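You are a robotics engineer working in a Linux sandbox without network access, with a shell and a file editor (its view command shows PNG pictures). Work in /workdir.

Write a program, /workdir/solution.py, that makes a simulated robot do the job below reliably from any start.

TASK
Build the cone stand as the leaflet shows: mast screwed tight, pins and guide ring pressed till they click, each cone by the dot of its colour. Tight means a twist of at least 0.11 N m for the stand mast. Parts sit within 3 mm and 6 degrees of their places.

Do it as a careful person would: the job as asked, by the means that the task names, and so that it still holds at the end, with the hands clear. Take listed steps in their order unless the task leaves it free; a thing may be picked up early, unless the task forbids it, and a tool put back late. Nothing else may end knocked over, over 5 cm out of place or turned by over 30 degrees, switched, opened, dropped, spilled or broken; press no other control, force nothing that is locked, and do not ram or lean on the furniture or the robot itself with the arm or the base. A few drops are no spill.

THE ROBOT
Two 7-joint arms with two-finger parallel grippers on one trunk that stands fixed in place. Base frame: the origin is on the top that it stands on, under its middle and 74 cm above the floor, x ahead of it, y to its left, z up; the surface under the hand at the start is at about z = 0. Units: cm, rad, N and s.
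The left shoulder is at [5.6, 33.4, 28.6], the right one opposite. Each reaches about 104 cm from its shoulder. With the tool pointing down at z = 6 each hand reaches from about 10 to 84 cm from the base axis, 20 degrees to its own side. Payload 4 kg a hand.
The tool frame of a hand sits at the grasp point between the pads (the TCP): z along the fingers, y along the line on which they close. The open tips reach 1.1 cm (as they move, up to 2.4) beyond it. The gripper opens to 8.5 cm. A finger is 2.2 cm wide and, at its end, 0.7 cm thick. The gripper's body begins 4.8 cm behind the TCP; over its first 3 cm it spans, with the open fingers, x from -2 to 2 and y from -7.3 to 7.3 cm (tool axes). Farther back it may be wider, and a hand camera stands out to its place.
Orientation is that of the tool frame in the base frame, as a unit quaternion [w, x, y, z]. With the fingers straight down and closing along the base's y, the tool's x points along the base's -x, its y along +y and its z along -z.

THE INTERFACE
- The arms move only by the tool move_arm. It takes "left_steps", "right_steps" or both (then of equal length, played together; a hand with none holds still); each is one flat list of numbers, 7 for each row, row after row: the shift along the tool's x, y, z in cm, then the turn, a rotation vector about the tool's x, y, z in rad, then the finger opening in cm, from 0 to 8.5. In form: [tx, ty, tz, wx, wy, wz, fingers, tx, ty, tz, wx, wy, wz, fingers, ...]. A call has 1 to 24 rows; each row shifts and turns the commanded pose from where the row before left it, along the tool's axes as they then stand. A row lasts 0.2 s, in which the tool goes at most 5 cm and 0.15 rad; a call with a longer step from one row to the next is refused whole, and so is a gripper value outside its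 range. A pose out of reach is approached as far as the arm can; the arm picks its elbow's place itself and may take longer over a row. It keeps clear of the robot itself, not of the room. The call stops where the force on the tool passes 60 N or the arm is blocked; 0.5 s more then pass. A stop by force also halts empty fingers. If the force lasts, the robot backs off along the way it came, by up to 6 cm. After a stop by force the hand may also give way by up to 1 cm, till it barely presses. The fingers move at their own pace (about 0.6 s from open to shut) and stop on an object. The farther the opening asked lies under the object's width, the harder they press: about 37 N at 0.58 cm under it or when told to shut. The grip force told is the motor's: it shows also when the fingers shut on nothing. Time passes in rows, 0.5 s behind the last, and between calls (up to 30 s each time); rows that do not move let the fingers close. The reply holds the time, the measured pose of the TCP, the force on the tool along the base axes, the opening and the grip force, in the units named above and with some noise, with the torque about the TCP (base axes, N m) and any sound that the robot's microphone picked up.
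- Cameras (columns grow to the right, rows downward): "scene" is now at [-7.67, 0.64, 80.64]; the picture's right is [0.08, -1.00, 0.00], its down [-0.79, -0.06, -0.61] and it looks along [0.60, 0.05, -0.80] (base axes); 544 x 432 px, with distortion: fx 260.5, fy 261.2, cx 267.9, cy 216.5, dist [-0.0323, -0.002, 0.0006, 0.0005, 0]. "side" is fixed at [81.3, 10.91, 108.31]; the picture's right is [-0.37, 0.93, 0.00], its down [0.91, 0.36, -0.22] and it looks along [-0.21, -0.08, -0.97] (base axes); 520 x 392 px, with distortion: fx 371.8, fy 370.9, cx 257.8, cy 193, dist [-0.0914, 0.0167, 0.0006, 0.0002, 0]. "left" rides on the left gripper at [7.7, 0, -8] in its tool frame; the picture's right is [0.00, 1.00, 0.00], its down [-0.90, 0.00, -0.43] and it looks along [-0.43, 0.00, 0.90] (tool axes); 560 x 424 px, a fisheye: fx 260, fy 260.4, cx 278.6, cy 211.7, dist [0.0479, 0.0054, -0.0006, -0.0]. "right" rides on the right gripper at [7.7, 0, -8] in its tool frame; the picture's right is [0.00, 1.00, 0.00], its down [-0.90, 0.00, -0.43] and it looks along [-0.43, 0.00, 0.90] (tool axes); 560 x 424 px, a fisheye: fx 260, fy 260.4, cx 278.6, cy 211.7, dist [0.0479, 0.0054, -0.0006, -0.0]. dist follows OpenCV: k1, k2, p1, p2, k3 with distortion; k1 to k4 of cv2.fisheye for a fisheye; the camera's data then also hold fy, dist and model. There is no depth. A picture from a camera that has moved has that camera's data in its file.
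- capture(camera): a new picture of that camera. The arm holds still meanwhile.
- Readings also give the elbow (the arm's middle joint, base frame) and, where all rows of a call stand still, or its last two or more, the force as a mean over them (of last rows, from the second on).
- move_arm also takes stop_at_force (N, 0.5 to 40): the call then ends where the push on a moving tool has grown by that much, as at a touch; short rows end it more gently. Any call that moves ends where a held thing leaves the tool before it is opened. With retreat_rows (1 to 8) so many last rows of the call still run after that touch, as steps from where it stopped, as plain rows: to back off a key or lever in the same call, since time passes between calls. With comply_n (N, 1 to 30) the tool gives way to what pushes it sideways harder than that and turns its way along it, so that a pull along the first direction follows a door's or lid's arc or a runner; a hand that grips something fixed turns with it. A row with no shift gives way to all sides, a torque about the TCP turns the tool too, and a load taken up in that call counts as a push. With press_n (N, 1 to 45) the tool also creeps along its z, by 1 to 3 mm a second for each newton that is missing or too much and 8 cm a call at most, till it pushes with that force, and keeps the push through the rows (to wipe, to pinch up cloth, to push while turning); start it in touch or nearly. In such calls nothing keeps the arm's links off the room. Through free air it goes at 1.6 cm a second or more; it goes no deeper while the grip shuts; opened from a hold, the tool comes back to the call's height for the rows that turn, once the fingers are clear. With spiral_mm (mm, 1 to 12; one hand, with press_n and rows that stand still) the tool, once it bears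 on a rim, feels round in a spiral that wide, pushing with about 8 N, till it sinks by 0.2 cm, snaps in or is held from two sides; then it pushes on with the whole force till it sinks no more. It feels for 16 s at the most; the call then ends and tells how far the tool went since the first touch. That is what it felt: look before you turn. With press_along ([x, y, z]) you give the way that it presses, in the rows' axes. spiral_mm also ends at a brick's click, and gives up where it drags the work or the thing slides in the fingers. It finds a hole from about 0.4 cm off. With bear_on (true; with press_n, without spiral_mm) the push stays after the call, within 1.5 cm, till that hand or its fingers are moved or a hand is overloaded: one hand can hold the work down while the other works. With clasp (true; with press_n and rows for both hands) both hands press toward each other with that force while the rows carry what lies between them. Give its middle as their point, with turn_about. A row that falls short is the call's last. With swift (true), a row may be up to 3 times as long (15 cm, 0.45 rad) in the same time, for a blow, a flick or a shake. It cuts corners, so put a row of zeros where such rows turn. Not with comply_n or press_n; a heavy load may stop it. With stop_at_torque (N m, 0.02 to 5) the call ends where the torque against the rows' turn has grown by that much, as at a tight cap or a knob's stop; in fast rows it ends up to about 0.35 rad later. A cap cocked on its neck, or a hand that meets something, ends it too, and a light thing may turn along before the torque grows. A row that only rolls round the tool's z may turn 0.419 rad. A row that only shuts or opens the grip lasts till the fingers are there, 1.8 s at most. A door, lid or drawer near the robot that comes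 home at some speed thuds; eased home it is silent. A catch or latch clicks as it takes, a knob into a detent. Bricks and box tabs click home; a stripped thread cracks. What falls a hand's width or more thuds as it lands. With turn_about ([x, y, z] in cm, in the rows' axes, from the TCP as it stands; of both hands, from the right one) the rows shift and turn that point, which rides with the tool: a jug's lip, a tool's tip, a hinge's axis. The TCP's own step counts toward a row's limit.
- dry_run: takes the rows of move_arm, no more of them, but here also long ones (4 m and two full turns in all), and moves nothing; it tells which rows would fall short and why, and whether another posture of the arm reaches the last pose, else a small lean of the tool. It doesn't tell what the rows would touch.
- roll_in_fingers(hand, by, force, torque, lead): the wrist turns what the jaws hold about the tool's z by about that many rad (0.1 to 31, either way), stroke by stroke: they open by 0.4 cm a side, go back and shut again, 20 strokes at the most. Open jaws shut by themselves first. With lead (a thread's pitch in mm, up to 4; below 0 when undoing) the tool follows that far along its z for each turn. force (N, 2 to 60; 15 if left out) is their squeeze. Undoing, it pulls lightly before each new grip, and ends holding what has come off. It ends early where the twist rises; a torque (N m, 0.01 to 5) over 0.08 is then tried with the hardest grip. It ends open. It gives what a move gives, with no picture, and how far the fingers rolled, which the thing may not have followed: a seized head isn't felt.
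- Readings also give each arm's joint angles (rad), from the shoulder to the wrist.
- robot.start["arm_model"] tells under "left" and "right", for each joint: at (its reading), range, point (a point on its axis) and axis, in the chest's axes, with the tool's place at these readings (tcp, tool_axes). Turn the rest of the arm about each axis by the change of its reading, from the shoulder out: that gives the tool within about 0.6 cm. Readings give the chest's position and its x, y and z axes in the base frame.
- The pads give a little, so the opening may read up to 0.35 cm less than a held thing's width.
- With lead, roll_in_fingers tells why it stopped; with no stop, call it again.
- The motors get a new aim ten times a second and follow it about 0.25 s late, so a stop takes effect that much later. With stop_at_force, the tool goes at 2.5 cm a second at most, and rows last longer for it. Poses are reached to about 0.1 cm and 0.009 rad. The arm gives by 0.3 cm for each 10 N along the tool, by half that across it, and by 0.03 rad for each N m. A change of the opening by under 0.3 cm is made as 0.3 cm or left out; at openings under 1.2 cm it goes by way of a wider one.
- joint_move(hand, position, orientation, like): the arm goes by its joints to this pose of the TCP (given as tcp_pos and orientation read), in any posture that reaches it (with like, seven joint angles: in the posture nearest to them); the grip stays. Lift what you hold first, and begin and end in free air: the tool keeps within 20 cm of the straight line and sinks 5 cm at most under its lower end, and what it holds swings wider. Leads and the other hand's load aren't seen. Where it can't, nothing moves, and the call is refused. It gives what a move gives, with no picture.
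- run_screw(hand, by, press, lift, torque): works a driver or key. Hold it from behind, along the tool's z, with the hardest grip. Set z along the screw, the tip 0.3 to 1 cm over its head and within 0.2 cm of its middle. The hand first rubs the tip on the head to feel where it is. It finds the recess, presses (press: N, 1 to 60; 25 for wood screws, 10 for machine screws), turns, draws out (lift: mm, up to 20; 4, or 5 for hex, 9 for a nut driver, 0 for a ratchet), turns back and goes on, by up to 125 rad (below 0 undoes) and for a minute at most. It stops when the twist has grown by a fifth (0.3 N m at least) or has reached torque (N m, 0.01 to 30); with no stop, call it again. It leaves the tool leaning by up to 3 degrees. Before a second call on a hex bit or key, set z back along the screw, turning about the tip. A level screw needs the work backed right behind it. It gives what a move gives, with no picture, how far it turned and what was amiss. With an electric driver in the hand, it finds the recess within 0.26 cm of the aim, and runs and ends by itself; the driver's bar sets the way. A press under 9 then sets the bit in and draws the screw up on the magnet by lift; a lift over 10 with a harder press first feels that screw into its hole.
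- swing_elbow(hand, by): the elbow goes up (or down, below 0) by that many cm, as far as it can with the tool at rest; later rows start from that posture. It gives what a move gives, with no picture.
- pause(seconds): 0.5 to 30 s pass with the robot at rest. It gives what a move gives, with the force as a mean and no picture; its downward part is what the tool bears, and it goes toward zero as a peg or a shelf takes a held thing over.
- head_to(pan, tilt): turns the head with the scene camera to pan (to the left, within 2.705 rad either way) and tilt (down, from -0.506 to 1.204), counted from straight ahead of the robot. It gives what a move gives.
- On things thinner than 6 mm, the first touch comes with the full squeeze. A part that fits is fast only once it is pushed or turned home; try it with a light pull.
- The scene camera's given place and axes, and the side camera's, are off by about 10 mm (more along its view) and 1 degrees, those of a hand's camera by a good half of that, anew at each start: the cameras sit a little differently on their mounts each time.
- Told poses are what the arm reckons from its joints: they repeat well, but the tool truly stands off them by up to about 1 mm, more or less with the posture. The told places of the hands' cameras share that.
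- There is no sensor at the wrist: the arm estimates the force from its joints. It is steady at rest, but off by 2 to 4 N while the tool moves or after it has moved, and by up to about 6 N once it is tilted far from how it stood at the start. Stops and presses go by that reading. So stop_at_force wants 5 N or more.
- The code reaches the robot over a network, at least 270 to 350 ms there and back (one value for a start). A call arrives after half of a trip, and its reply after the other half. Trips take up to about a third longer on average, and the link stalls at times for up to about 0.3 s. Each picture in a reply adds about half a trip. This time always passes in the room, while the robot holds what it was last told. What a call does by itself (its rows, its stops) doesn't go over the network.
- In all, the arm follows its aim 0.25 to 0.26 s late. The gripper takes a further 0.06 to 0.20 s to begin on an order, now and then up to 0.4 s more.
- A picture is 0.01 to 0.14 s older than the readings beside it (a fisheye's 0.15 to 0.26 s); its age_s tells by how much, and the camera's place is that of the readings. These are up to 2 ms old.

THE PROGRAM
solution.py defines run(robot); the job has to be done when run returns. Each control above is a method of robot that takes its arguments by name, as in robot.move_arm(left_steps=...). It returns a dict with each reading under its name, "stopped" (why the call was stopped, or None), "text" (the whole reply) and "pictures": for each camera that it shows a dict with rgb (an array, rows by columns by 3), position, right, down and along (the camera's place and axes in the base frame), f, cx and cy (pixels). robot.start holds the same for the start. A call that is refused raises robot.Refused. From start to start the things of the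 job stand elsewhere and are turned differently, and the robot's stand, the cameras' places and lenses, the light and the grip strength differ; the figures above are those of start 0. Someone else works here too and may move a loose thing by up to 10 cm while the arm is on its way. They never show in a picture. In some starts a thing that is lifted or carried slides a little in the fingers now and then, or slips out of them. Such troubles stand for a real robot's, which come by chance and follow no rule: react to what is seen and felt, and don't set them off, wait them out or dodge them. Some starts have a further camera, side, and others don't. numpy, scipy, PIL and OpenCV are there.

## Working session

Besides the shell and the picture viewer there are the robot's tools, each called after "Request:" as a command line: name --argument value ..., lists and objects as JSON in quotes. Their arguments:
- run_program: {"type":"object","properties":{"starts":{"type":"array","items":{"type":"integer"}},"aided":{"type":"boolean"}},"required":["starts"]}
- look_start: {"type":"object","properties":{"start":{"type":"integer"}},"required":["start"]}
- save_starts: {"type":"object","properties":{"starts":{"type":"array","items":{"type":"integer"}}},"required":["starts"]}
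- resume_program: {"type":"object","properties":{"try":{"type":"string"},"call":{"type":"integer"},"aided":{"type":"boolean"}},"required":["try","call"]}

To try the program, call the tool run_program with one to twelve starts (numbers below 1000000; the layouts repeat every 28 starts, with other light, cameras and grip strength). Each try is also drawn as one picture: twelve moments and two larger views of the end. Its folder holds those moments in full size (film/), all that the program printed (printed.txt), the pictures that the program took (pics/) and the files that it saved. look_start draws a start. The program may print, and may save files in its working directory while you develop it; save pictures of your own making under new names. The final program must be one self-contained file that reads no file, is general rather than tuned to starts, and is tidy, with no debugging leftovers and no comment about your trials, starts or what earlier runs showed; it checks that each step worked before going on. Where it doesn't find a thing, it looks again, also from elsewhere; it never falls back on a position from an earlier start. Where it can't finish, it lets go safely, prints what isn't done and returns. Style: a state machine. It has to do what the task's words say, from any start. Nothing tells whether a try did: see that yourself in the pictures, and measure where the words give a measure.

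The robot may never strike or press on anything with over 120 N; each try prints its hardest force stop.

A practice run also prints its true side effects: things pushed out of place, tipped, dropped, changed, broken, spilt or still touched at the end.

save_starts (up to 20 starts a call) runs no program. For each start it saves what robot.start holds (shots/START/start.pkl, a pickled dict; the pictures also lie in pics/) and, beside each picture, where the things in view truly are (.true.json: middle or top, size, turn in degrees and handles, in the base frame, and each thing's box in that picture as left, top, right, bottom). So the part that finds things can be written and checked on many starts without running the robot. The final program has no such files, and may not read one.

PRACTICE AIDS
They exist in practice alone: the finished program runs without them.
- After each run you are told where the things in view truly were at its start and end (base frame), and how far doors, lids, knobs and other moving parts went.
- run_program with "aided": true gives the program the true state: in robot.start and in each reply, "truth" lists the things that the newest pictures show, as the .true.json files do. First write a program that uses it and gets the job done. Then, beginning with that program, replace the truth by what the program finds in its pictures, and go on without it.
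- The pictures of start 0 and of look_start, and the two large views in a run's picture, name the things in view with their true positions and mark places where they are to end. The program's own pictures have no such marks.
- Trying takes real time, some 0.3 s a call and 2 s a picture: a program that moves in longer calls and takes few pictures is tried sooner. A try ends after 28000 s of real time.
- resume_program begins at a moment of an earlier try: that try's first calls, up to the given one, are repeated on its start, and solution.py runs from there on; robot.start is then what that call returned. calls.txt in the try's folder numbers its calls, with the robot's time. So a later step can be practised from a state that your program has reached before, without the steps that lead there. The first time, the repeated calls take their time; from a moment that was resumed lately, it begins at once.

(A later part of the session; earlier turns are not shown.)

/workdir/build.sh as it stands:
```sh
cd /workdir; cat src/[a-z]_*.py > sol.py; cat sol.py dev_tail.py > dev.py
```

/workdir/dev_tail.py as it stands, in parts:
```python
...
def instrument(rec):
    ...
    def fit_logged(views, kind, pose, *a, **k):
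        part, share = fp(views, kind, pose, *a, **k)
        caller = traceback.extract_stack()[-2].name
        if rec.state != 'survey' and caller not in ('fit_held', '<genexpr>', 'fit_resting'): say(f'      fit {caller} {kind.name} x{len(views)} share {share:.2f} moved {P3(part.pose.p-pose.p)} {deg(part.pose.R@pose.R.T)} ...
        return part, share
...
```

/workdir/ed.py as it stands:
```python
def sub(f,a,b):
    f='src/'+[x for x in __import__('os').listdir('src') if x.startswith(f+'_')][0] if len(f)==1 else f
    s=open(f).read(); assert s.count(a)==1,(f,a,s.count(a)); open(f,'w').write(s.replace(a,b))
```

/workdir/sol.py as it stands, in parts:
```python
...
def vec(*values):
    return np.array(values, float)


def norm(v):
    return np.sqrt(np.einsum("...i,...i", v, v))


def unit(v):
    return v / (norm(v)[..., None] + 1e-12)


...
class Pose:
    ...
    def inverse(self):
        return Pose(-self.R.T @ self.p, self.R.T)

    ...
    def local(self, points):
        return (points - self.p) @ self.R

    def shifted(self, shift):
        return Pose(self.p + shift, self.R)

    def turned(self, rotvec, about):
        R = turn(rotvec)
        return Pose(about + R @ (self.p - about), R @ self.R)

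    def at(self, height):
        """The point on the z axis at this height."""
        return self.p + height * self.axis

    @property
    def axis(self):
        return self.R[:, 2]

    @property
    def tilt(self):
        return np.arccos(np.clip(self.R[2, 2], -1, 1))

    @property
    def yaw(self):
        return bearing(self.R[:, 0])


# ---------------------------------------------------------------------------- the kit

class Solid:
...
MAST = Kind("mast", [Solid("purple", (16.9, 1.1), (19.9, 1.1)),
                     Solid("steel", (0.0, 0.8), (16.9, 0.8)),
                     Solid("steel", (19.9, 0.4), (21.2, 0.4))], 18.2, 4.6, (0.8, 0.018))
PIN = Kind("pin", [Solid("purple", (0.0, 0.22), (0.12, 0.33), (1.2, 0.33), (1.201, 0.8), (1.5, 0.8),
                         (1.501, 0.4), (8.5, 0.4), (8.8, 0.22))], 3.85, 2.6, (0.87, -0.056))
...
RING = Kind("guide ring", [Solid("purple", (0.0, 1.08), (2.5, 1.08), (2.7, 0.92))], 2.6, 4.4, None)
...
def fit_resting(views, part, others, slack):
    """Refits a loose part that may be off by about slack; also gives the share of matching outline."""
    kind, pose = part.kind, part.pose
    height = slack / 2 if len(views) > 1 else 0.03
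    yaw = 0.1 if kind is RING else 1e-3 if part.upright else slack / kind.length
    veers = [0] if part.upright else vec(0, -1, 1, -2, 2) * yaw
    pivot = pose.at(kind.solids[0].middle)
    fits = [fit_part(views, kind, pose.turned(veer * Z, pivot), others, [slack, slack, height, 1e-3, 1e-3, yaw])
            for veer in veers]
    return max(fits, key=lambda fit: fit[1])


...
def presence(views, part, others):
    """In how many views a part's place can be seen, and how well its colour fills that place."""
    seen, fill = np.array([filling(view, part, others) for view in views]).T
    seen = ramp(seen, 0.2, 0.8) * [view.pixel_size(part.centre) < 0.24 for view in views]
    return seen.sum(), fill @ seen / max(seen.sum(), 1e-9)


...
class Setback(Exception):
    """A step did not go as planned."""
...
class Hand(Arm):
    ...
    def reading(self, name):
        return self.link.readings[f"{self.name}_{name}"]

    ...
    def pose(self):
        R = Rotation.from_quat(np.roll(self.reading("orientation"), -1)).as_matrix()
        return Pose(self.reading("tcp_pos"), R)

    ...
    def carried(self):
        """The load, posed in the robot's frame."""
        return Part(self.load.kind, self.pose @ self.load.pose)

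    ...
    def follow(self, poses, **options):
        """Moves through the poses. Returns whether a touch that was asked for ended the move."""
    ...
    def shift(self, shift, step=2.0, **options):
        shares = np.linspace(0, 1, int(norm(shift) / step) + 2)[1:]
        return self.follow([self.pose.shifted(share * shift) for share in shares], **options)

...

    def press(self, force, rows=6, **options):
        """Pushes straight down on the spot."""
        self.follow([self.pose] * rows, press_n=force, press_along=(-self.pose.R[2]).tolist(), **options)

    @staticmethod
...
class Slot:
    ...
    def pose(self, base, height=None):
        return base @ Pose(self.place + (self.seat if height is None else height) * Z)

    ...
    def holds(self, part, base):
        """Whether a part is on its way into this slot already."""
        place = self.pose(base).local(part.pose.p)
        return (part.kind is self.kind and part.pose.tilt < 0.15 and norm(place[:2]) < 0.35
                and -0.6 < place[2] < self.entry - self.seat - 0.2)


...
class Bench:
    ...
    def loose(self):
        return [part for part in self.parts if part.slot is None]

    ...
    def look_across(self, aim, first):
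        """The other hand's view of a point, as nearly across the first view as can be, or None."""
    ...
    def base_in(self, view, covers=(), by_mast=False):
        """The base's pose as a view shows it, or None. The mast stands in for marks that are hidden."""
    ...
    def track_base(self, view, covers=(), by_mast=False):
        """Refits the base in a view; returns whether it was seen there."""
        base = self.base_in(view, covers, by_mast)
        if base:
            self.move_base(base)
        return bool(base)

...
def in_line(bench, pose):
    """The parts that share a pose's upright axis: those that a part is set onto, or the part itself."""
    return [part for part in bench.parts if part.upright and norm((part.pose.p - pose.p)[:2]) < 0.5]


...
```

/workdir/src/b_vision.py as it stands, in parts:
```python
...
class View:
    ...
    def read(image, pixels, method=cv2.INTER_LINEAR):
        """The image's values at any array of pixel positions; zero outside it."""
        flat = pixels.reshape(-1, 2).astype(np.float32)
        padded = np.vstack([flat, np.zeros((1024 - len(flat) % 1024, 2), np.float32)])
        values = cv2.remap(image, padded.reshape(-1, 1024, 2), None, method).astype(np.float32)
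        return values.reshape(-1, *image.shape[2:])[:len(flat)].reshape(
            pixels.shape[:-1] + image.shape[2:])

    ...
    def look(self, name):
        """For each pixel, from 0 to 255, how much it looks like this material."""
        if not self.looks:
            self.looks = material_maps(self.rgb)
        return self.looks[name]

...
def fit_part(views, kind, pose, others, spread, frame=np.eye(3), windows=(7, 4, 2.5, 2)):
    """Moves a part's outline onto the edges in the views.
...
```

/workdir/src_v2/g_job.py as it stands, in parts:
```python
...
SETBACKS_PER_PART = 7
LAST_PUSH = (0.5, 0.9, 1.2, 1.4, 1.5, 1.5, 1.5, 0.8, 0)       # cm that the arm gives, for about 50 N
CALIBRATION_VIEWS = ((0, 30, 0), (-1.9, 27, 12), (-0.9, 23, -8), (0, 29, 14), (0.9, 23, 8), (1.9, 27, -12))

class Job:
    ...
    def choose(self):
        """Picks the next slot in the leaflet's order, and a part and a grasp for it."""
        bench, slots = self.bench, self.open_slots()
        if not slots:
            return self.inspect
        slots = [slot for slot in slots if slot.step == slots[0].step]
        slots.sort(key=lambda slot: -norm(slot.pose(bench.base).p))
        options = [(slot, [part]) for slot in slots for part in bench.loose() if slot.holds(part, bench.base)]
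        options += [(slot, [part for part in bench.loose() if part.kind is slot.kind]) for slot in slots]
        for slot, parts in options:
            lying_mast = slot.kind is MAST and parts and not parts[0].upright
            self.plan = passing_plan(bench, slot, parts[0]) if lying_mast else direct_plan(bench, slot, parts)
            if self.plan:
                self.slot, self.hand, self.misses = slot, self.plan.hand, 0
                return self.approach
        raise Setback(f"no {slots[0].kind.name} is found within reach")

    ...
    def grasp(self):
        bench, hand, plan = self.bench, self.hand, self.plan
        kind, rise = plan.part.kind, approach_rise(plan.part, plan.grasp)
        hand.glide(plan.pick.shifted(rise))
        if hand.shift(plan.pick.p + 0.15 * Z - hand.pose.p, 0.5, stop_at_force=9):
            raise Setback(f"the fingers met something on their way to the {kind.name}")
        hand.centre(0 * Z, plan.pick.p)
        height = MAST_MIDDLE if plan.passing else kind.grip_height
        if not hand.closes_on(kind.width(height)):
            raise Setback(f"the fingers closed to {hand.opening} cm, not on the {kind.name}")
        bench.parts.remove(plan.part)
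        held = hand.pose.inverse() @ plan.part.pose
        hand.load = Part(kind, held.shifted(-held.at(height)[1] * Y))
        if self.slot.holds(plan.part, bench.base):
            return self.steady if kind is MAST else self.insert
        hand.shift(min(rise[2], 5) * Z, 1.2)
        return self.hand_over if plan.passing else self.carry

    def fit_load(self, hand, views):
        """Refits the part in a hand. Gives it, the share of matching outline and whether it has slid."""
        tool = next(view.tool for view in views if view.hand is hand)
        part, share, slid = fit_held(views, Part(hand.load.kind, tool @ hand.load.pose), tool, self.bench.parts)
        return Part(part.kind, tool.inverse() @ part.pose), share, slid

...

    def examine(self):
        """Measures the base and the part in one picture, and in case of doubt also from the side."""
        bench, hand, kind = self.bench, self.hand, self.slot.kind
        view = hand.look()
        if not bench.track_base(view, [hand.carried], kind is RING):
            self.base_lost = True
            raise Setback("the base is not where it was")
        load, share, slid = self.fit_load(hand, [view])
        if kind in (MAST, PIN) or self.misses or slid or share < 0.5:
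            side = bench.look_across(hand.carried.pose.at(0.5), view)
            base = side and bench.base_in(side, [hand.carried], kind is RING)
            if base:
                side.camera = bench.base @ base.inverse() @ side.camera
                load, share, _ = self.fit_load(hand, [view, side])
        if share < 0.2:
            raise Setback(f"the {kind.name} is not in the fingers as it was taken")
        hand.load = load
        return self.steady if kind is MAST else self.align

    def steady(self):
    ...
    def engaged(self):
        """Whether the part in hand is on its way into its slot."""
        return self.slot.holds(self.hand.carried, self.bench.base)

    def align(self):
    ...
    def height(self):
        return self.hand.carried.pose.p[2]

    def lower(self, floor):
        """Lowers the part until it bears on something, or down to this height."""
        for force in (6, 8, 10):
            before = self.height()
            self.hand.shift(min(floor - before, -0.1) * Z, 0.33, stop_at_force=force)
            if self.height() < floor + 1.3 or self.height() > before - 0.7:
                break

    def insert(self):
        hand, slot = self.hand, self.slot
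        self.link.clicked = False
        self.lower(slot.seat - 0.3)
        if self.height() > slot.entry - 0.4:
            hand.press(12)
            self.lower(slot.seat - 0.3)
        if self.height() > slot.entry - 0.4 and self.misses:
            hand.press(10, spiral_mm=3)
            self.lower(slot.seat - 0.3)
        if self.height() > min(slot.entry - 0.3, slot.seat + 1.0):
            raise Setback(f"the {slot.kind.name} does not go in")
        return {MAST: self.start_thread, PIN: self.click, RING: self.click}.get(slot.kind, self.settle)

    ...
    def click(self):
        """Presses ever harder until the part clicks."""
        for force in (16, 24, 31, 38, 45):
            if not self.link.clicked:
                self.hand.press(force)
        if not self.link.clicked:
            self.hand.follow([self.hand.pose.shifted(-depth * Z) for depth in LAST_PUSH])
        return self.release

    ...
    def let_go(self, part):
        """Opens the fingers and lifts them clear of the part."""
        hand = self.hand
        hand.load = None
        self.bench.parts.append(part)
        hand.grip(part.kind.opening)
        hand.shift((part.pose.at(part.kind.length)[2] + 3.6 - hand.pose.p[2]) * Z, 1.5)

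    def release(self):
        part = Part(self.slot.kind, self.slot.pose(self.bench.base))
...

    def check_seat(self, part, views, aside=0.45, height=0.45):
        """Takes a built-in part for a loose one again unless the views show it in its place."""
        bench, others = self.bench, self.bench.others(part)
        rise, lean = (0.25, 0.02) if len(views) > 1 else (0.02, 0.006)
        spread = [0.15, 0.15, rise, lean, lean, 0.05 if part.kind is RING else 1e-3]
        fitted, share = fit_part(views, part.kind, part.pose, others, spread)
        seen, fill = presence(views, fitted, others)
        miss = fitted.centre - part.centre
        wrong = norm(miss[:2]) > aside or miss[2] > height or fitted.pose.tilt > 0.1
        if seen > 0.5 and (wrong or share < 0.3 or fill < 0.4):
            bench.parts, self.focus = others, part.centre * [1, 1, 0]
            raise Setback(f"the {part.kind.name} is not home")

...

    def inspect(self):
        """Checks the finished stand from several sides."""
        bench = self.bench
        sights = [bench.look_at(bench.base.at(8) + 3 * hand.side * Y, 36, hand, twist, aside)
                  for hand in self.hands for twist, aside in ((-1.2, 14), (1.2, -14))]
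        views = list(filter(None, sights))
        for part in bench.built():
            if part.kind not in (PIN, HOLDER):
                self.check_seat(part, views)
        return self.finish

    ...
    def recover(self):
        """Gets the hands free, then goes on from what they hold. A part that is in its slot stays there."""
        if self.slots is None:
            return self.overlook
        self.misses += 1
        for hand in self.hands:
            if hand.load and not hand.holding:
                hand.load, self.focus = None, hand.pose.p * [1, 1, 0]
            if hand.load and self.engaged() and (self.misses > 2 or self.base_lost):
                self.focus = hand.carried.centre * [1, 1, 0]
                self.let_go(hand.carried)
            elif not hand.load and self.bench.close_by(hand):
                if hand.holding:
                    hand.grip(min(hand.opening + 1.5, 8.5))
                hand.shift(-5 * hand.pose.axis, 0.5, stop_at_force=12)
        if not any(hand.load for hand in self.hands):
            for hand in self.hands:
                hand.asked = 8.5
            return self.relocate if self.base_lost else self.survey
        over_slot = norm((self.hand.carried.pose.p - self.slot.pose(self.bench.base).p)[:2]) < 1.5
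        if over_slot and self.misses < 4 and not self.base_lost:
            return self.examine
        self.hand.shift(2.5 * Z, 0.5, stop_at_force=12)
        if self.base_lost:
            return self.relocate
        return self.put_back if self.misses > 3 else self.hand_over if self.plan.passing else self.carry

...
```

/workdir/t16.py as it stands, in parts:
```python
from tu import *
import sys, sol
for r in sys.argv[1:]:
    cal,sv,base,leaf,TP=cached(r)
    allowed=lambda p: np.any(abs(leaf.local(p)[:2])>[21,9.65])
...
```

```bash
cd /workdir; cat > e2.py <<'E'
from ed import sub
sub('e','''    def press(self, force, rows=6, **options):
        """Pushes straight down on the spot."""
        self.follow([self.pose] * rows, press_n=force, press_along=(-self.pose.R[2]).tolist(), **options)
''','''    @property
    def pressing_way(self):
        """Where to aim for a plumb push: under load the arm stretches away from its shoulder."""
        return unit(-Z - 0.004 * (self.pose.p - self.shoulder) * [1, 1, 0])

    def press(self, force, rows=6, **options):
        """Pushes straight down on the spot, and keeps the push up."""
        along = self.pressing_way @ self.pose.R
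        self.follow([self.pose] * rows, press_n=force, press_along=along.tolist(), **options)

    def ease(self):
        """Takes a push back."""
        if self.reading("contact_force")[2] > 9:
            self.press(5)
''')
sub('f','''        """Whether a part is on its way into this slot already."""
        place = self.pose(base).local(part.pose.p)
        return (part.kind is self.kind and part.pose.tilt < 0.15 and norm(place[:2]) < 0.35
                and -0.6 < place[2] < self.entry - self.seat - 0.2)
''','''        """Whether a part is in this slot, or has entered it."""
        place = self.pose(base).local(part.pose.p)
        return (part.kind is self.kind and part.pose.tilt < 0.2 and norm(place[:2]) < 0.6
                and -1.5 < place[2] < self.entry - self.seat - 0.2)
''')
sub('f','''norm((part.pose.p - pose.p)[:2]) < 0.5]''','''norm((part.pose.p - pose.p)[:2]) < 0.7]''')
sub('c','''    fits = [fit_part(views, kind, pose.turned(veer * Z, pivot), others, [slack, slack, height, 1e-3, 1e-3, yaw])
            for veer in veers]
    return max(fits, key=lambda fit: fit[1])
''','''    spread = vec(slack, slack, height, 1e-3, 1e-3, yaw)
    part, share = max((fit_part(views, kind, pose.turned(veer * Z, pivot), others, spread) for veer in veers),
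                      key=lambda fit: fit[1])
    if len(views) > 1 and 0.25 < share < 0.7:
        leaning = fit_part(views, kind, part.pose, others, spread + [0, 0, 0, 0.08, 0.08, 0])
        if leaning[1] > share + 0.1:
            return leaning
    return part, share
''')
sub('g','''LAST_PUSH = (0.5, 0.9, 1.2, 1.4, 1.5, 1.5, 1.5, 0.8, 0)       # cm that the arm gives, for about 50 N
''','')
sub('g','''                self.slot, self.hand, self.misses = slot, self.plan.hand, 0
''','''                self.link.clicked &= slot is self.slot and slot.holds(self.plan.part, bench.base)
                self.slot, self.hand, self.misses = slot, self.plan.hand, 0
''')
sub('g','''            return self.steady if kind is MAST else self.insert
        hand.shift(min''','''            return self.steady if kind is MAST else self.align
        hand.shift(min''')
sub('g','''        load, share, slid = self.fit_load(hand, [view])
        if kind in (MAST, PIN) or self.misses or slid or share < 0.5:
            side = bench.look_across(hand.carried.pose.at(0.5), view)
            base = side and bench.base_in(side, [hand.carried], kind is RING)
            if base:
                side.camera = bench.base @ base.inverse() @ side.camera
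                load, share, _ = self.fit_load(hand, [view, side])
        if share < 0.2:
''','''        load, share, doubt = (hand.load, 1, True) if kind in (MAST, PIN) else self.fit_load(hand, [view])
        side = (doubt or self.misses or share < 0.5) and self.side_view(view, hand.carried.pose.at(0.5))
        if side:
            load, share, _ = self.fit_load(hand, [view, side])
        if share < 0.2:
''')
sub('g','''    def examine(self):
''','''    def side_view(self, first, aim):
        """The other hand's view of a point near the base, placed so that both views agree on the base."""
        bench, covers = self.bench, [self.hand.carried] if self.hand.load else []
        view = bench.look_across(aim, first)
        base = view and bench.base_in(view, covers, self.slot.kind is RING)
        if base:
            view.camera = bench.base @ base.inverse() @ view.camera
        return view

    def examine(self):
''')
sub('g','''        """Whether the part in hand is on its way into its slot."""
        return self.slot.holds(self.hand.carried, self.bench.base)
''','''        """Whether the part in hand has entered its slot."""
        return self.link.clicked or self.slot.holds(self.hand.carried, self.bench.base)
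''')
sub('g','''        self.link.clicked = False
        self.lower(slot.seat - 0.3)''','''        self.lower(slot.seat - 0.3)''')
sub('g','''        if self.height() > min(slot.entry - 0.3, slot.seat + 1.0):''','''        if self.height() > min(slot.entry - 0.3, slot.seat + 1.0) and not self.link.clicked:''')
sub('g','''        for force in (16, 24, 31, 38, 45):
            if not self.link.clicked:
                self.hand.press(force)
        if not self.link.clicked:
            self.hand.follow([self.hand.pose.shifted(-depth * Z) for depth in LAST_PUSH])
''','''        hand = self.hand
        for force in (16, 24, 31, 38, 45):
            if not self.link.clicked:
                hand.press(force)
        if not self.link.clicked:
            hand.shift(0.6 * hand.pressing_way, 0.2, stop_at_force=10)
''')
sub('g','''        hand = self.hand
        hand.load = None
        self.bench.parts.append(part)
''','''        hand = self.hand
        hand.ease()
        hand.load = None
        self.bench.parts.append(part)
''')
s=open('src/g_job.py').read()
a=s.index('    def check_seat('); b=s.index('    def inspect(')
s=s[:a]+'''    def seated(self, part, views, aside, height=0.45):
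        """Whether the views show a built-in part in its place, and the part as they show it, if at all."""
        others = self.bench.others(part)
        rise, lean = (0.25, 0.03) if len(views) > 1 else (0.02, 0.006)
        spread = [0.15, 0.15, rise, lean, lean, 0.05 if part.kind is RING else 1e-3]
        fitted, share = fit_part(views, part.kind, part.pose, others, spread)
        seen, fill = presence(views, fitted, others)
        if seen < 0.5:
            return True, part
        if share < 0.3 or fill < 0.4:
            return False, None
        miss = fitted.centre - part.centre
        return norm(miss[:2]) < aside and miss[2] < height and fitted.pose.tilt < 0.08, fitted

    def check_seat(self, part, views, aside, height=0.45):
        """Takes a built-in part for a loose or a missing one unless the views show it in its place."""
        home, fitted = self.seated(part, views, aside, height)
        if not home:
            self.bench.parts = self.bench.others(part) + [fitted] * bool(fitted)
            self.focus = None if fitted else part.centre * [1, 1, 0]
            raise Setback(f"the {part.kind.name} is not home")

    def verify(self):
        """Looks at the part just set down; in case of doubt, or if it did not click, also from the side."""
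        bench, part, view = self.bench, self.bench.parts[-1], self.hand.look()
        bench.track_base(view, by_mast=part.kind is RING)
        aside = 0.35 if part.kind in (MAST, RING) else 0.2 + 0.04 * self.setbacks[self.slot]
        silent = part.kind in (PIN, RING) and not self.link.clicked
        if silent or not self.seated(part, [view], aside)[0]:
            views = [view, *filter(None, [self.side_view(view, part.centre)])]
            self.check_seat(part, views, aside, 0.2 if silent else 0.45)
        self.focus = None
        return self.choose

'''+s[b:]
open('src/g_job.py','w').write(s)
sub('g','self.check_seat(part, views)\n','self.check_seat(part, views, 0.45)\n')
sub('g','''            return self.relocate if self.base_lost else self.survey
''','''            begun = self.slot and any(self.slot.holds(part, self.bench.base) for part in self.bench.loose())
            return self.relocate if self.base_lost else self.choose if begun and self.focus is None else self.survey
''')
E
python e2.py; sed -i "s/caller not in ('fit_held', '<genexpr>', 'fit_resting')/caller not in ('fit_held', '<genexpr>', 'fit_resting')/" dev_tail.py; sh build.sh; export OMP_NUM_THREADS=1 OPENBLAS_NUM_THREADS=1; ls cache; (python t16.py 28 31 36 37 40 > o1.txt 2>&1 &  python t16.py 44 45 46 49 51 5 > o2.txt 2>&1; wait); cat o1.txt o2.txt
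```

```text
2.pkl
28.pkl
31.pkl
36.pkl
37.pkl
40.pkl
44.pkl
45.pkl
46.pkl
49.pkl
5.pkl
51.pkl
28 14 15s ho:0.1/-0.2 ho:0.0/-0.2 ma:0.2/-0.1 | worst true 0.68 false []
31 14 14s pi:0.2/-0.0 gu:0.2/-0.1 | worst true 0.71 false []
36 14 16s  | worst true 0.68 false []
37 14 15s ho:0.2/-0.1 ho:0.1/-0.2 | worst true 0.65 false []
40 14 16s  | worst true 0.63 false []
44 14 12s ma:0.2/-0.0 | worst true 0.72 false []
45 14 19s ho:0.0/-0.2 ho:0.1/-0.2 | worst true 0.66 false []
46 14 15s ma:0.2/-0.1 | worst true 0.65 false []
49 14 18s  | worst true 0.76 false []
51 14 14s ho:0.2/-0.2 | worst true 0.69 false []
5 14 14s  | worst true 0.62 false []
```

Request:
run_program --starts '[45,60,62,63,65,66,67,68,69,70]' --aided true

```text
start 45: the program ran to its end; ended at 1161 s after 538 calls; force stops 0; side effects: none; picture: runs/019_start45/film.png
truly, at the start (base frame, cm): cone stand base middle [49.7, -1.9, 1.7], turned 44.0 degrees; cone holder middle [22.8, -33.8, 2.6], turned 65.0 degrees; red rayon cone middle [25.8, -14.2, 5.5], turned -46.0 degrees; cone holder middle [27.6, -27.1, 2.6], turned -46.0 degrees; yellow rayon cone middle [11.9, -22.6, 5.5], turned 27.0 degrees; cone holder middle [33.0, -21.8, 2.6], turned -46.0 degrees; green rayon cone middle [30.6, -9.2, 5.5], turned 14.0 degrees; cone holder middle [38.5, -16.5, 2.6], turned -46.0 degrees; blue rayon cone middle [21.3, -19.8, 5.5], turned -151.0 degrees; spool pin middle [76.8, 25.7, 5.2], turned -42.0 degrees; spool pin middle [73.7, 28.5, 5.2], turned -42.0 degrees; spool pin middle [70.6, 31.4, 5.2], turned -42.0 degrees; spool pin middle [67.5, 34.2, 5.2], turned -42.0 degrees; stand mast middle [73.7, 13.2, 2.1], turned 138.0 degrees; guide ring middle [60.0,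 19.2, 1.8], turned -174.0 degrees; cone tray middle [26.1, -20.1, 0.5], turned 44.0 degrees
truly, at the end (base frame, cm): cone stand base middle [49.7, -1.9, 1.7], turned 44.0 degrees; cone holder middle [42.7, -1.8, 4.2], turned 95.0 degrees; red rayon cone middle [49.5, -8.9, 7.4], turned -47.0 degrees; cone holder middle [49.7, 5.1, 4.2], turned 88.0 degrees; yellow rayon cone middle [56.9, -2.0, 7.4], turned 56.0 degrees; cone holder middle [49.6, -9.0, 4.2], turned -63.0 degrees; green rayon cone middle [49.7, 5.0, 7.4], turned 103.0 degrees; cone holder middle [56.8, -2.0, 4.2], turned -20.0 degrees; blue rayon cone middle [42.7, -1.8, 7.4], turned -122.0 degrees; spool pin middle [42.6, -1.8, 5.0], turned 31.0 degrees; spool pin middle [49.8, 5.1, 5.0], turned -118.0 degrees; spool pin middle [49.6, -9.0, 5.0], turned -132.0 degrees; spool pin middle [56.7, -2.1, 5.0], turned -42.0 degrees; stand mast middle [49.7, -1.9, 12.9], turned 4.0 degrees; guide ring middle [49.7, -1.9, 23.6], turned -136.0 degrees
1050s [475] inspect: the right hand finds no clear way to [ 36. -62.  33.]
1161s [538] The cone stand is built.

start 60: the program ran to its end; ended at 999 s after 471 calls; force stops 0; side effects: none; picture: runs/019_start60/film.png
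truly, at the start (base frame, cm): cone stand base middle [47.6, 3.6, 1.7], turned 89.0 degrees; cone holder middle [61.7, -38.6, 2.6], turned 91.0 degrees; red rayon cone middle [49.8, -21.7, 5.5], turned -6.0 degrees; cone holder middle [55.8, -29.9, 2.6], turned 178.0 degrees; yellow rayon cone middle [44.1, -36.0, 5.5], turned 175.0 degrees; cone holder middle [60.3, -23.0, 2.6], turned -6.0 degrees; green rayon cone middle [50.7, -14.0, 5.5], turned -6.0 degrees; cone holder middle [57.1, -15.2, 2.6], turned 67.0 degrees; blue rayon cone middle [49.0, -29.5, 5.5], turned -6.0 degrees; spool pin middle [56.1, 43.1, 5.2], turned -6.0 degrees; spool pin middle [52.0, 43.5, 5.2], turned -6.0 degrees; spool pin middle [47.8, 44.0, 5.2], turned -6.0 degrees; spool pin middle [43.6, 44.4, 5.2], turned -6.0 degrees; stand mast middle [61.0, 31.1, 2.1], turned 174.0 degrees; guide ring middle [46.8, 30.6, 1.8], turned 142.0 degrees; stand parts tray middle [52.0, 33.0, 1.0], turned 84.0 degrees
truly, at the end (base frame, cm): cone stand base middle [47.5, 3.6, 1.7], turned 89.0 degrees; cone holder middle [52.7, 8.5, 4.2], turned -74.0 degrees; red rayon cone middle [52.4, -1.7, 7.4], turned -7.0 degrees; cone holder middle [42.6, 8.6, 4.2], turned -67.0 degrees; yellow rayon cone middle [52.7, 8.5, 7.4], turned -141.0 degrees; cone holder middle [52.4, -1.5, 4.2], turned 52.0 degrees; green rayon cone middle [42.6, 8.6, 7.4], turned 158.0 degrees; cone holder middle [42.4, -1.3, 4.2], turned 6.0 degrees; blue rayon cone middle [42.5, -1.2, 7.4], turned 172.0 degrees; spool pin middle [42.4, -1.3, 5.0], turned -9.0 degrees; spool pin middle [42.6, 8.7, 5.0], turned 82.0 degrees; spool pin middle [52.6, 8.5, 5.0], turned -8.0 degrees; spool pin middle [52.4, -1.5, 5.0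], turned -128.0 degrees; stand mast middle [47.5, 3.6, 12.9], turned -10.0 degrees; guide ring middle [47.5, 3.6, 23.6], turned 179.0 degrees; pink daisy t-shirt middle [30.4, -51.3, 3.2], its own corners (two of the hem, then the upper outer ends) [[30.0, -43.4, 0.1], [30.8, -50.6, 0.1], [20.6, -56.2, 0.1], [38.1, -45.8, 0.1]], the middle of its top edge [28.2, -59.7, 0.5], 21% lying open
999s [471] The cone stand is built.

start 62: the program ran to its end; ended at 1031 s after 500 calls; force stops 0; side effects: none; picture: runs/019_start62/film.png
truly, at the start (base frame, cm): cone stand base middle [49.0, 7.9, 1.7], turned 96.0 degrees; cone holder middle [55.4, -32.4, 2.6], turned -171.0 degrees; red rayon cone middle [43.3, -16.9, 5.5], turned -113.0 degrees; cone holder middle [57.8, -24.2, 2.6], turned 4.0 degrees; yellow rayon cone middle [48.0, -32.9, 5.5], turned 4.0 degrees; cone holder middle [57.2, -16.6, 2.6], turned 4.0 degrees; green rayon cone middle [48.4, -8.6, 5.5], turned 59.0 degrees; cone holder middle [56.6, -9.0, 2.6], turned 4.0 degrees; blue rayon cone middle [49.9, -24.0, 5.5], turned -76.0 degrees; spool pin middle [54.9, 46.7, 5.2], turned -3.0 degrees; spool pin middle [50.7, 46.9, 5.2], turned -3.0 degrees; spool pin middle [46.5, 47.1, 5.2], turned -3.0 degrees; spool pin middle [42.3, 47.3, 5.2], turned -3.0 degrees; stand mast middle [60.3, 35.0, 2.1], turned 177.0 degrees; guide ring middle [46.7, 29.3, 1.8], turned 174.0 degrees; cone stand leaflet middle [20.6, 3.7, 13.3], turned 104.0 degrees
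truly, at the end (base frame, cm): cone stand base middle [48.9, 7.9, 1.7], turned 96.0 degrees; cone holder middle [44.4, 2.4, 4.2], turned 120.0 degrees; red rayon cone middle [54.3, 3.3, 7.4], turned -17.0 degrees; cone holder middle [43.5, 12.4, 4.2], turned 71.0 degrees; yellow rayon cone middle [53.3, 13.3, 7.4], turned 106.0 degrees; cone holder middle [54.4, 3.4, 4.2], turned -80.0 degrees; green rayon cone middle [43.5, 12.4, 7.4], turned -145.0 degrees; cone holder middle [53.3, 13.4, 4.2], turned 40.0 degrees; blue rayon cone middle [44.4, 2.5, 7.4], turned 17.0 degrees; spool pin middle [44.5, 2.4, 5.0], turned -12.0 degrees; spool pin middle [43.4, 12.4, 5.0], turned 93.0 degrees; spool pin middle [54.4, 3.5, 5.0], turned 3.0 degrees; spool pin middle [53.4, 13.4, 5.0], turned 2.0 degrees; stand mast middle [48.9, 7.9, 12.9], turned -19.0 degrees; guide ring middle [48.9, 7.9, 23.6], turned -174.0 degrees; pink daisy t-shirt middle [30.4, -46.3, 3.2], its own corners (two of the hem, then the upper outer ends) [[30.0, -38.4, 0.1], [30.8, -45.6, 0.1], [20.6, -51.2, 0.1], [38.1, -40.8, 0.1]], the middle of its top edge [28.2, -54.7, 0.5], 21% lying open
910s [432] grasp: the blue cone has left the fingers
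1031s [500] The cone stand is built.

start 63: the program ran to its end; ended at 1078 s after 492 calls; force stops 0; side effects: none; picture: runs/019_start63/film.png
truly, at the start (base frame, cm): cone stand base middle [50.5, 3.2, 1.7], turned 93.0 degrees; cone holder middle [59.0, -38.5, 2.6], turned -135.0 degrees; red rayon cone middle [48.1, -24.4, 5.5], turned 168.0 degrees; cone holder middle [64.2, -28.3, 2.6], turned 164.0 degrees; yellow rayon cone middle [49.0, -38.8, 5.5], turned 128.0 degrees; cone holder middle [59.7, -21.6, 2.6], turned 8.0 degrees; green rayon cone middle [49.3, -14.0, 5.5], turned -159.0 degrees; cone holder middle [58.6, -14.1, 2.6], turned 8.0 degrees; blue rayon cone middle [50.4, -30.7, 5.5], turned 8.0 degrees; spool pin middle [55.9, 43.7, 5.2], turned -8.0 degrees; spool pin middle [51.8, 44.3, 5.2], turned -8.0 degrees; spool pin middle [47.6, 44.9, 5.2], turned -8.0 degrees; spool pin middle [43.4, 45.5, 5.2], turned -8.0 degrees; stand mast middle [60.3, 31.6, 2.1], turned 172.0 degrees; guide ring middle [47.3, 29.8, 1.8], turned -8.0 degrees; cone stand leaflet middle [20.0, -6.0, 13.3], turned 85.0 degrees
truly, at the end (base frame, cm): cone stand base middle [50.5, 3.3, 1.7], turned 93.0 degrees; cone holder middle [55.8, -1.5, 4.2], turned -108.0 degrees; red rayon cone middle [55.8, -1.6, 7.4], turned -20.0 degrees; cone holder middle [55.3, 8.5, 4.2], turned -137.0 degrees; yellow rayon cone middle [55.3, 8.6, 7.4], turned -34.0 degrees; cone holder middle [45.3, 8.0, 4.2], turned 27.0 degrees; green rayon cone middle [45.3, 8.1, 7.4], turned 9.0 degrees; cone holder middle [45.7, -1.9, 4.2], turned -50.0 degrees; blue rayon cone middle [45.8, -1.8, 7.4], turned 101.0 degrees; spool pin middle [45.7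, -1.9, 5.0], turned -7.0 degrees; spool pin middle [45.3, 8.0, 5.0], turned 100.0 degrees; spool pin middle [55.2, 8.5, 5.0], turned 11.0 degrees; spool pin middle [55.7, -1.5, 5.0], turned 41.0 degrees; stand mast middle [50.5, 3.3, 12.9], turned -16.0 degrees; guide ring middle [50.5, 3.3, 23.6], turned 3.0 degrees; pink daisy t-shirt middle [30.4, -51.3, 3.2], its own corners (two of the hem, then the upper outer ends) [[30.0, -43.4, 0.1], [30.8, -50.6, 0.1], [20.6, -56.2, 0.1], [38.1, -45.8, 0.1]], the middle of its top edge [28.2, -59.7, 0.5], 21% lying open
1077s [492] The cone stand is built.

start 65: the program ran to its end; ended at 1022 s after 479 calls; force stops 0; side effects: none; picture: runs/019_start65/film.png
truly, at the start (base frame, cm): cone stand base middle [49.6, 4.4, 1.7], turned 94.0 degrees; cone holder middle [55.3, -35.9, 2.6], turned -14.0 degrees; red rayon cone middle [47.3, -20.4, 5.5], turned 1.0 degrees; cone holder middle [59.9, -28.5, 2.6], turned 98.0 degrees; yellow rayon cone middle [44.4, -34.9, 5.5], turned 89.0 degrees; cone holder middle [57.8, -20.3, 2.6], turned 1.0 degrees; green rayon cone middle [50.6, -11.2, 5.5], turned -179.0 degrees; cone holder middle [57.7, -12.7, 2.6], turned 1.0 degrees; blue rayon cone middle [47.5, -28.2, 5.5], turned 1.0 degrees; spool pin middle [56.2, 43.3, 5.2], turned -5.0 degrees; spool pin middle [52.0, 43.7, 5.2], turned -5.0 degrees; spool pin middle [47.9, 44.0, 5.2], turned -5.0 degrees; spool pin middle [43.7, 44.4, 5.2], turned -5.0 degrees; stand mast middle [61.4, 31.5, 2.1], turned 175.0 degrees; guide ring middle [47.6, 28.4, 1.8], turned 130.0 degrees; cone stand leaflet middle [22.0, -2.8, 13.3], turned 89.0 degrees
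truly, at the end (base frame, cm): cone stand base middle [49.6, 4.4, 1.7], turned 95.0 degrees; cone holder middle [54.9, -0.2, 4.2], turned 28.0 degrees; red rayon cone middle [54.8, -0.2, 7.4], turned -81.0 degrees; cone holder middle [54.1, 9.8, 4.2], turned 133.0 degrees; yellow rayon cone middle [54.1, 9.8, 7.4], turned 124.0 degrees; cone holder middle [44.2, 9.0, 4.2], turned 141.0 degrees; green rayon cone middle [44.2, 9.0, 7.4], turned -9.0 degrees; cone holder middle [45.0, -1.1, 4.2], turned -100.0 degrees; blue rayon cone middle [45.0, -1.0, 7.4], turned 96.0 degrees; spool pin middle [44.2, 9.0, 5.0], turned 52.0 degrees; spool pin middle [45.0, -1.0, 5.0], turned -1.0 degrees; spool pin middle [55.0, -0.2, 5.0], turned -91.0 degrees; spool pin middle [54.1, 9.8, 5.0], turned 0.0 degrees; stand mast middle [49.6, 4.4, 12.9], turned -19.0 degrees; guide ring middle [49.6, 4.4, 23.6], turned 95.0 degrees; pink daisy t-shirt middle [30.4, -51.3, 3.2], its own corners (two of the hem, then the upper outer ends) [[30.0, -43.4, 0.1], [30.8, -50.6, 0.1], [20.6, -56.2, 0.1], [38.1, -45.8, 0.1]], the middle of its top edge [28.2, -59.7, 0.5], 21% lying open
1022s [479] The cone stand is built.

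start 66: the program ran to its end; ended at 2046 s after 1159 calls; force stops 0; side effects: none; picture: runs/019_start66/film.png
truly, at the start (base frame, cm): cone stand base middle [51.9, 5.1, 1.7], turned 91.0 degrees; cone holder middle [56.7, -39.6, 2.6], turned -14.0 degrees; red rayon cone middle [44.6, -21.7, 5.5], turned -59.0 degrees; cone holder middle [62.1, -31.5, 2.6], turned 108.0 degrees; yellow rayon cone middle [49.0, -38.0, 5.5], turned 0.0 degrees; cone holder middle [58.9, -23.8, 2.6], turned 20.0 degrees; green rayon cone middle [49.1, -14.6, 5.5], turned 0.0 degrees; cone holder middle [59.0, -13.6, 2.6], turned -128.0 degrees; blue rayon cone middle [52.0, -29.2, 5.5], turned -9.0 degrees; spool pin middle [56.5, 42.5, 5.2], turned 0.0 degrees; spool pin middle [52.3, 42.5, 5.2], turned 0.0 degrees; spool pin middle [48.1, 42.5, 5.2], turned 0.0 degrees; spool pin middle [43.9, 42.5, 5.2], turned 0.0 degrees; stand mast middle [62.6, 31.1, 2.1], turned -180.0 degrees; guide ring middle [50.0, 27.5, 1.8], turned 0.0 degrees; stand parts tray middle [53.5, 32.0, 1.0], turned 90.0 degrees
truly, at the end (base frame, cm): cone stand base middle [51.5, 4.9, 1.7], turned 90.0 degrees; cone holder middle [52.0, 2.4, 3.2], turned 28.0 degrees; red rayon cone middle [44.6, -21.7, 5.5], turned -59.0 degrees; cone holder middle [56.3, 9.8, 4.3], turned -111.0 degrees; yellow rayon cone middle [49.0, -38.0, 5.5], turned 0.0 degrees; cone holder middle [52.6, -1.6, 3.2], turned -141.0 degrees; green rayon cone middle [49.1, -14.6, 5.5], turned 0.0 degrees; cone holder middle [50.3, 9.2, 3.2], turned -71.0 degrees; blue rayon cone middle [52.0, -29.2, 5.5], turned -9.0 degrees; spool pin middle [46.5, 9.9, 5.0], turned 90.0 degrees; spool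 pin middle [46.5, -0.1, 5.0], turned 1.0 degrees; spool pin middle [56.8, -0.1, 5.1], turned 3.0 degrees; spool pin middle [56.3, 9.8, 5.1], turned 2.0 degrees; stand mast middle [51.5, 4.9, 12.9], turned -23.0 degrees; guide ring middle [50.0, 27.5, 1.8], turned 0.0 degrees; pink daisy t-shirt middle [30.4, -51.3, 3.2], its own corners (two of the hem, then the upper outer ends) [[30.0, -43.4, 0.1], [30.8, -50.6, 0.1], [20.6, -56.2, 0.1], [38.1, -45.8, 0.1]], the middle of its top edge [28.2, -59.7, 0.5], 21% lying open
652s [289] insert: the holder does not go in
661s [295] insert: the holder does not go in
668s [301] insert: the holder does not go in
886s [426] insert: the holder does not go in
922s [439] insert: the holder does not go in
998s [477] insert: the holder has left the fingers
1191s [590] approach: the holder is not where it was
1377s [709] insert: the holder has left the fingers
1548s [817] choose: no holder is found within reach
1673s [902] choose: no holder is found within reach
1793s [987] choose: no holder is found within reach
1910s [1072] choose: no holder is found within reach
2029s [1157] choose: no holder is found within reach
2046s [1159] Not done: holder, holder, holder, yellow cone, green cone, blue cone, red cone, guide ring

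start 67: the program ran to its end; ended at 1055 s after 496 calls; force stops 0; side effects: none; picture: runs/019_start67/film.png
truly, at the start (base frame, cm): cone stand base middle [53.2, 3.4, 1.7], turned 2.0 degrees; cone holder middle [58.8, -37.9, 2.6], turned 1.0 degrees; red rayon cone middle [44.6, -21.7, 5.5], turned 166.0 degrees; cone holder middle [58.7, -30.3, 2.6], turned 1.0 degrees; yellow rayon cone middle [48.3, -38.3, 5.5], turned 1.0 degrees; cone holder middle [61.6, -21.0, 2.6], turned 170.0 degrees; green rayon cone middle [48.0, -14.9, 5.5], turned 1.0 degrees; cone holder middle [56.4, -14.6, 2.6], turned -83.0 degrees; blue rayon cone middle [45.1, -30.7, 5.5], turned 105.0 degrees; spool pin middle [56.1, 43.2, 5.2], turned -2.0 degrees; spool pin middle [51.9, 43.4, 5.2], turned -2.0 degrees; spool pin middle [47.7, 43.5, 5.2], turned -2.0 degrees; spool pin middle [43.5, 43.7, 5.2], turned -2.0 degrees; stand mast middle [61.7, 31.6, 2.1], turned 178.0 degrees; guide ring middle [49.0, 28.5, 1.8], turned -2.0 degrees; stand parts tray middle [52.7, 32.8, 1.0], turned 88.0 degrees
truly, at the end (base frame, cm): cone stand base middle [53.1, 3.5, 1.7], turned 2.0 degrees; cone holder middle [47.8, 8.2, 4.2], turned 123.0 degrees; red rayon cone middle [48.3, -1.9, 7.4], turned -116.0 degrees; cone holder middle [58.3, -1.4, 4.2], turned 93.0 degrees; yellow rayon cone middle [58.3, -1.4, 7.4], turned 78.0 degrees; cone holder middle [57.8, 8.7, 4.2], turned -37.0 degrees; green rayon cone middle [57.8, 8.7, 7.4], turned 123.0 degrees; cone holder middle [48.3, -1.8, 4.2], turned -157.0 degrees; blue rayon cone middle [47.9, 8.2, 7.4], turned -72.0 degrees; spool pin middle [48.3, -1.7, 5.0], turned 0.0 degrees; spool pin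 middle [47.9, 8.3, 5.0], turned 90.0 degrees; spool pin middle [58.3, -1.3, 5.0], turned 0.0 degrees; spool pin middle [57.8, 8.7, 5.0], turned 0.0 degrees; stand mast middle [53.1, 3.5, 12.9], turned -21.0 degrees; guide ring middle [53.1, 3.5, 23.6], turned 2.0 degrees; pink daisy t-shirt middle [30.4, -51.3, 3.2], its own corners (two of the hem, then the upper outer ends) [[30.0, -43.4, 0.1], [30.8, -50.6, 0.1], [20.6, -56.2, 0.1], [38.1, -45.8, 0.1]], the middle of its top edge [28.2, -59.7, 0.5], 21% lying open
1054s [496] The cone stand is built.

start 68: the program ran to its end; ended at 1043 s after 480 calls; force stops 0; side effects: none; picture: runs/019_start68/film.png
truly, at the start (base frame, cm): cone stand base middle [52.8, -7.6, 1.7], turned -82.0 degrees; cone holder middle [58.9, -48.8, 2.6], turned 1.0 degrees; red rayon cone middle [43.7, -33.0, 5.5], turned 155.0 degrees; cone holder middle [62.2, -41.0, 2.6], turned 146.0 degrees; yellow rayon cone middle [48.4, -49.3, 5.5], turned 1.0 degrees; cone holder middle [53.9, -34.4, 2.6], turned 178.0 degrees; green rayon cone middle [48.0, -25.9, 5.5], turned 1.0 degrees; cone holder middle [58.6, -24.7, 2.6], turned 12.0 degrees; blue rayon cone middle [48.3, -41.5, 5.5], turned 1.0 degrees; spool pin middle [55.7, 32.7, 5.2], turned -2.0 degrees; spool pin middle [51.5, 32.9, 5.2], turned -2.0 degrees; spool pin middle [47.3, 33.0, 5.2], turned -2.0 degrees; spool pin middle [43.1, 33.1, 5.2], turned -2.0 degrees; stand mast middle [61.4, 21.2, 2.1], turned 178.0 degrees; guide ring middle [46.9, 15.5, 1.8], turned 131.0 degrees; stand parts tray middle [52.4, 22.3, 1.0], turned 88.0 degrees
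truly, at the end (base frame, cm): cone stand base middle [52.8, -7.6, 1.7], turned -82.0 degrees; cone holder middle [48.6, -13.2, 4.2], turned -62.0 degrees; red rayon cone middle [47.2, -3.2, 7.4], turned -107.0 degrees; cone holder middle [57.1, -2.0, 4.2], turned -105.0 degrees; yellow rayon cone middle [48.6, -13.3, 7.4], turned -141.0 degrees; cone holder middle [47.1, -3.3, 4.2], turned -150.0 degrees; green rayon cone middle [58.5, -11.8, 7.4], turned -126.0 degrees; cone holder middle [58.5, -11.9, 4.2], turned -41.0 degrees; blue rayon cone middle [57.1, -2.0, 7.4], turned -171.0 degrees; spool pin middle [57.1, -2.0, 5.0], turned -24.0 degrees; spool pin middle [58.4, -11.9, 5.0], turned -84.0 degrees; spool pin middle [48.5, -13.2, 5.0], turned -84.0 degrees; spool pin middle [47.2, -3.3, 5.0], turned -53.0 degrees; stand mast middle [52.8, -7.6, 12.9], turned -16.0 degrees; guide ring middle [52.8, -7.6, 23.6], turned -172.0 degrees; pink daisy t-shirt middle [30.4, -61.3, 3.2], its own corners (two of the hem, then the upper outer ends) [[30.0, -53.4, 0.1], [30.8, -60.6, 0.1], [20.6, -66.2, 0.1], [38.1, -55.8, 0.1]], the middle of its top edge [28.2, -69.7, 0.5], 21% lying open
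437s heard snap in insert
1042s [480] The cone stand is built.

start 69: the program ran to its end; ended at 1026 s after 502 calls; force stops 0; side effects: none; picture: runs/019_start69/film.png
truly, at the start (base frame, cm): cone stand base middle [47.9, 3.0, 1.7], turned 85.0 degrees; cone holder middle [60.5, -39.4, 2.6], turned -158.0 degrees; red rayon cone middle [44.4, -21.5, 5.5], turned -122.0 degrees; cone holder middle [59.5, -29.8, 2.6], turned 0.0 degrees; yellow rayon cone middle [49.2, -36.3, 5.5], turned 37.0 degrees; cone holder middle [59.5, -22.2, 2.6], turned 0.0 degrees; green rayon cone middle [51.8, -13.7, 5.5], turned -97.0 degrees; cone holder middle [60.3, -13.6, 2.6], turned 175.0 degrees; blue rayon cone middle [53.3, -24.5, 5.5], turned -172.0 degrees; spool pin middle [55.9, 42.3, 5.2], turned -5.0 degrees; spool pin middle [51.7, 42.7, 5.2], turned -5.0 degrees; spool pin middle [47.5, 43.1, 5.2], turned -5.0 degrees; spool pin middle [43.3, 43.4, 5.2], turned -5.0 degrees; stand mast middle [60.9, 30.5, 2.1], turned 175.0 degrees; guide ring middle [48.1, 28.0, 1.8], turned -5.0 degrees; stand parts tray middle [52.0, 32.1, 1.0], turned 85.0 degrees
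truly, at the end (base frame, cm): cone stand base middle [47.7, 3.1, 1.7], turned 84.0 degrees; cone holder middle [53.2, 7.6, 4.2], turned -14.0 degrees; red rayon cone middle [52.1, -2.4, 7.4], turned -128.0 degrees; cone holder middle [43.2, 8.6, 4.2], turned 151.0 degrees; yellow rayon cone middle [53.2, 7.6, 7.4], turned 137.0 degrees; cone holder middle [42.2, -1.3, 4.2], turned -96.0 degrees; green rayon cone middle [43.2, 8.6, 7.4], turned 58.0 degrees; cone holder middle [52.2, -2.3, 4.2], turned 140.0 degrees; blue rayon cone middle [42.1, -1.3, 7.4], turned 3.0 degrees; spool pin middle [53.1, 7.6, 5.0], turned -37.0 degrees; spool pin middle [42.2, -1.3, 5.0], turned -11.0 degrees; spool pin middle [52.2, -2.3, 5.0], turned -11.0 degrees; spool pin middle [43.2, 8.6, 5.0], turned 49.0 degrees; stand mast middle [47.7, 3.1, 12.9], turned -15.0 degrees; guide ring middle [47.7, 3.1, 23.6], turned -5.0 degrees; pink daisy t-shirt middle [30.4, -51.3, 3.2], its own corners (two of the hem, then the upper outer ends) [[30.0, -43.4, 0.1], [30.8, -50.6, 0.1], [20.6, -56.2, 0.1], [38.1, -45.8, 0.1]], the middle of its top edge [28.2, -59.7, 0.5], 21% lying open
1026s [502] The cone stand is built.

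start 70: the program ran to its end; ended at 1119 s after 530 calls; force stops 0; side effects: none; picture: runs/019_start70/film.png
truly, at the start (base frame, cm): cone stand base middle [51.6, 1.8, 1.7], turned 91.0 degrees; cone holder middle [45.2, -38.0, 2.6], turned 29.0 degrees; red rayon cone middle [49.0, -22.1, 5.5], turned 0.0 degrees; cone holder middle [59.5, -29.8, 2.6], turned 0.0 degrees; yellow rayon cone middle [52.8, -38.6, 5.5], turned -9.0 degrees; cone holder middle [60.8, -20.7, 2.6], turned -166.0 degrees; green rayon cone middle [47.5, -14.6, 5.5], turned 29.0 degrees; cone holder middle [59.5, -14.6, 2.6], turned 0.0 degrees; blue rayon cone middle [49.0, -29.9, 5.5], turned 0.0 degrees; spool pin middle [57.5, 42.5, 5.2], turned 5.0 degrees; spool pin middle [53.3, 42.2, 5.2], turned 5.0 degrees; spool pin middle [49.1, 41.8, 5.2], turned 5.0 degrees; spool pin middle [44.9, 41.5, 5.2], turned 5.0 degrees; stand mast middle [64.5, 31.7, 2.1], turned -175.0 degrees; guide ring middle [50.8, 29.5, 1.8], turned 127.0 degrees; cone tray middle [53.5, -26.0, 0.5], turned 90.0 degrees
truly, at the end (base frame, cm): cone stand base middle [51.3, 1.9, 1.7], turned 90.0 degrees; cone holder middle [46.3, -3.1, 4.2], turned -99.0 degrees; red rayon cone middle [56.3, -3.2, 7.4], turned -94.0 degrees; cone holder middle [56.3, 6.9, 4.2], turned -28.0 degrees; yellow rayon cone middle [56.4, 6.8, 7.4], turned 80.0 degrees; cone holder middle [46.3, 7.0, 4.2], turned -33.0 degrees; green rayon cone middle [46.3, 7.1, 7.4], turned -166.0 degrees; cone holder middle [56.3, -3.1, 4.2], turned -119.0 degrees; blue rayon cone middle [46.3, -3.1, 7.4], turned 180.0 degrees; spool pin middle [46.3, -3.1, 5.0], turned 6.0 degrees; spool pin middle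 [46.3, 7.0, 5.0], turned 95.0 degrees; spool pin middle [56.3, -3.1, 5.0], turned -85.0 degrees; spool pin middle [56.3, 6.9, 5.0], turned 7.0 degrees; stand mast middle [51.3, 1.9, 12.9], turned -10.0 degrees; guide ring middle [51.3, 1.9, 23.6], turned 90.0 degrees; pink daisy t-shirt middle [30.4, -51.3, 3.2], its own corners (two of the hem, then the upper outer ends) [[30.0, -43.4, 0.1], [30.8, -50.6, 0.1], [20.6, -56.2, 0.1], [38.1, -45.8, 0.1]], the middle of its top edge [28.2, -59.7, 0.5], 21% lying open
410s [171] insert: the pin does not go in
865s [397] grasp: the red cone has left the fingers
1119s [530] The cone stand is built.
```

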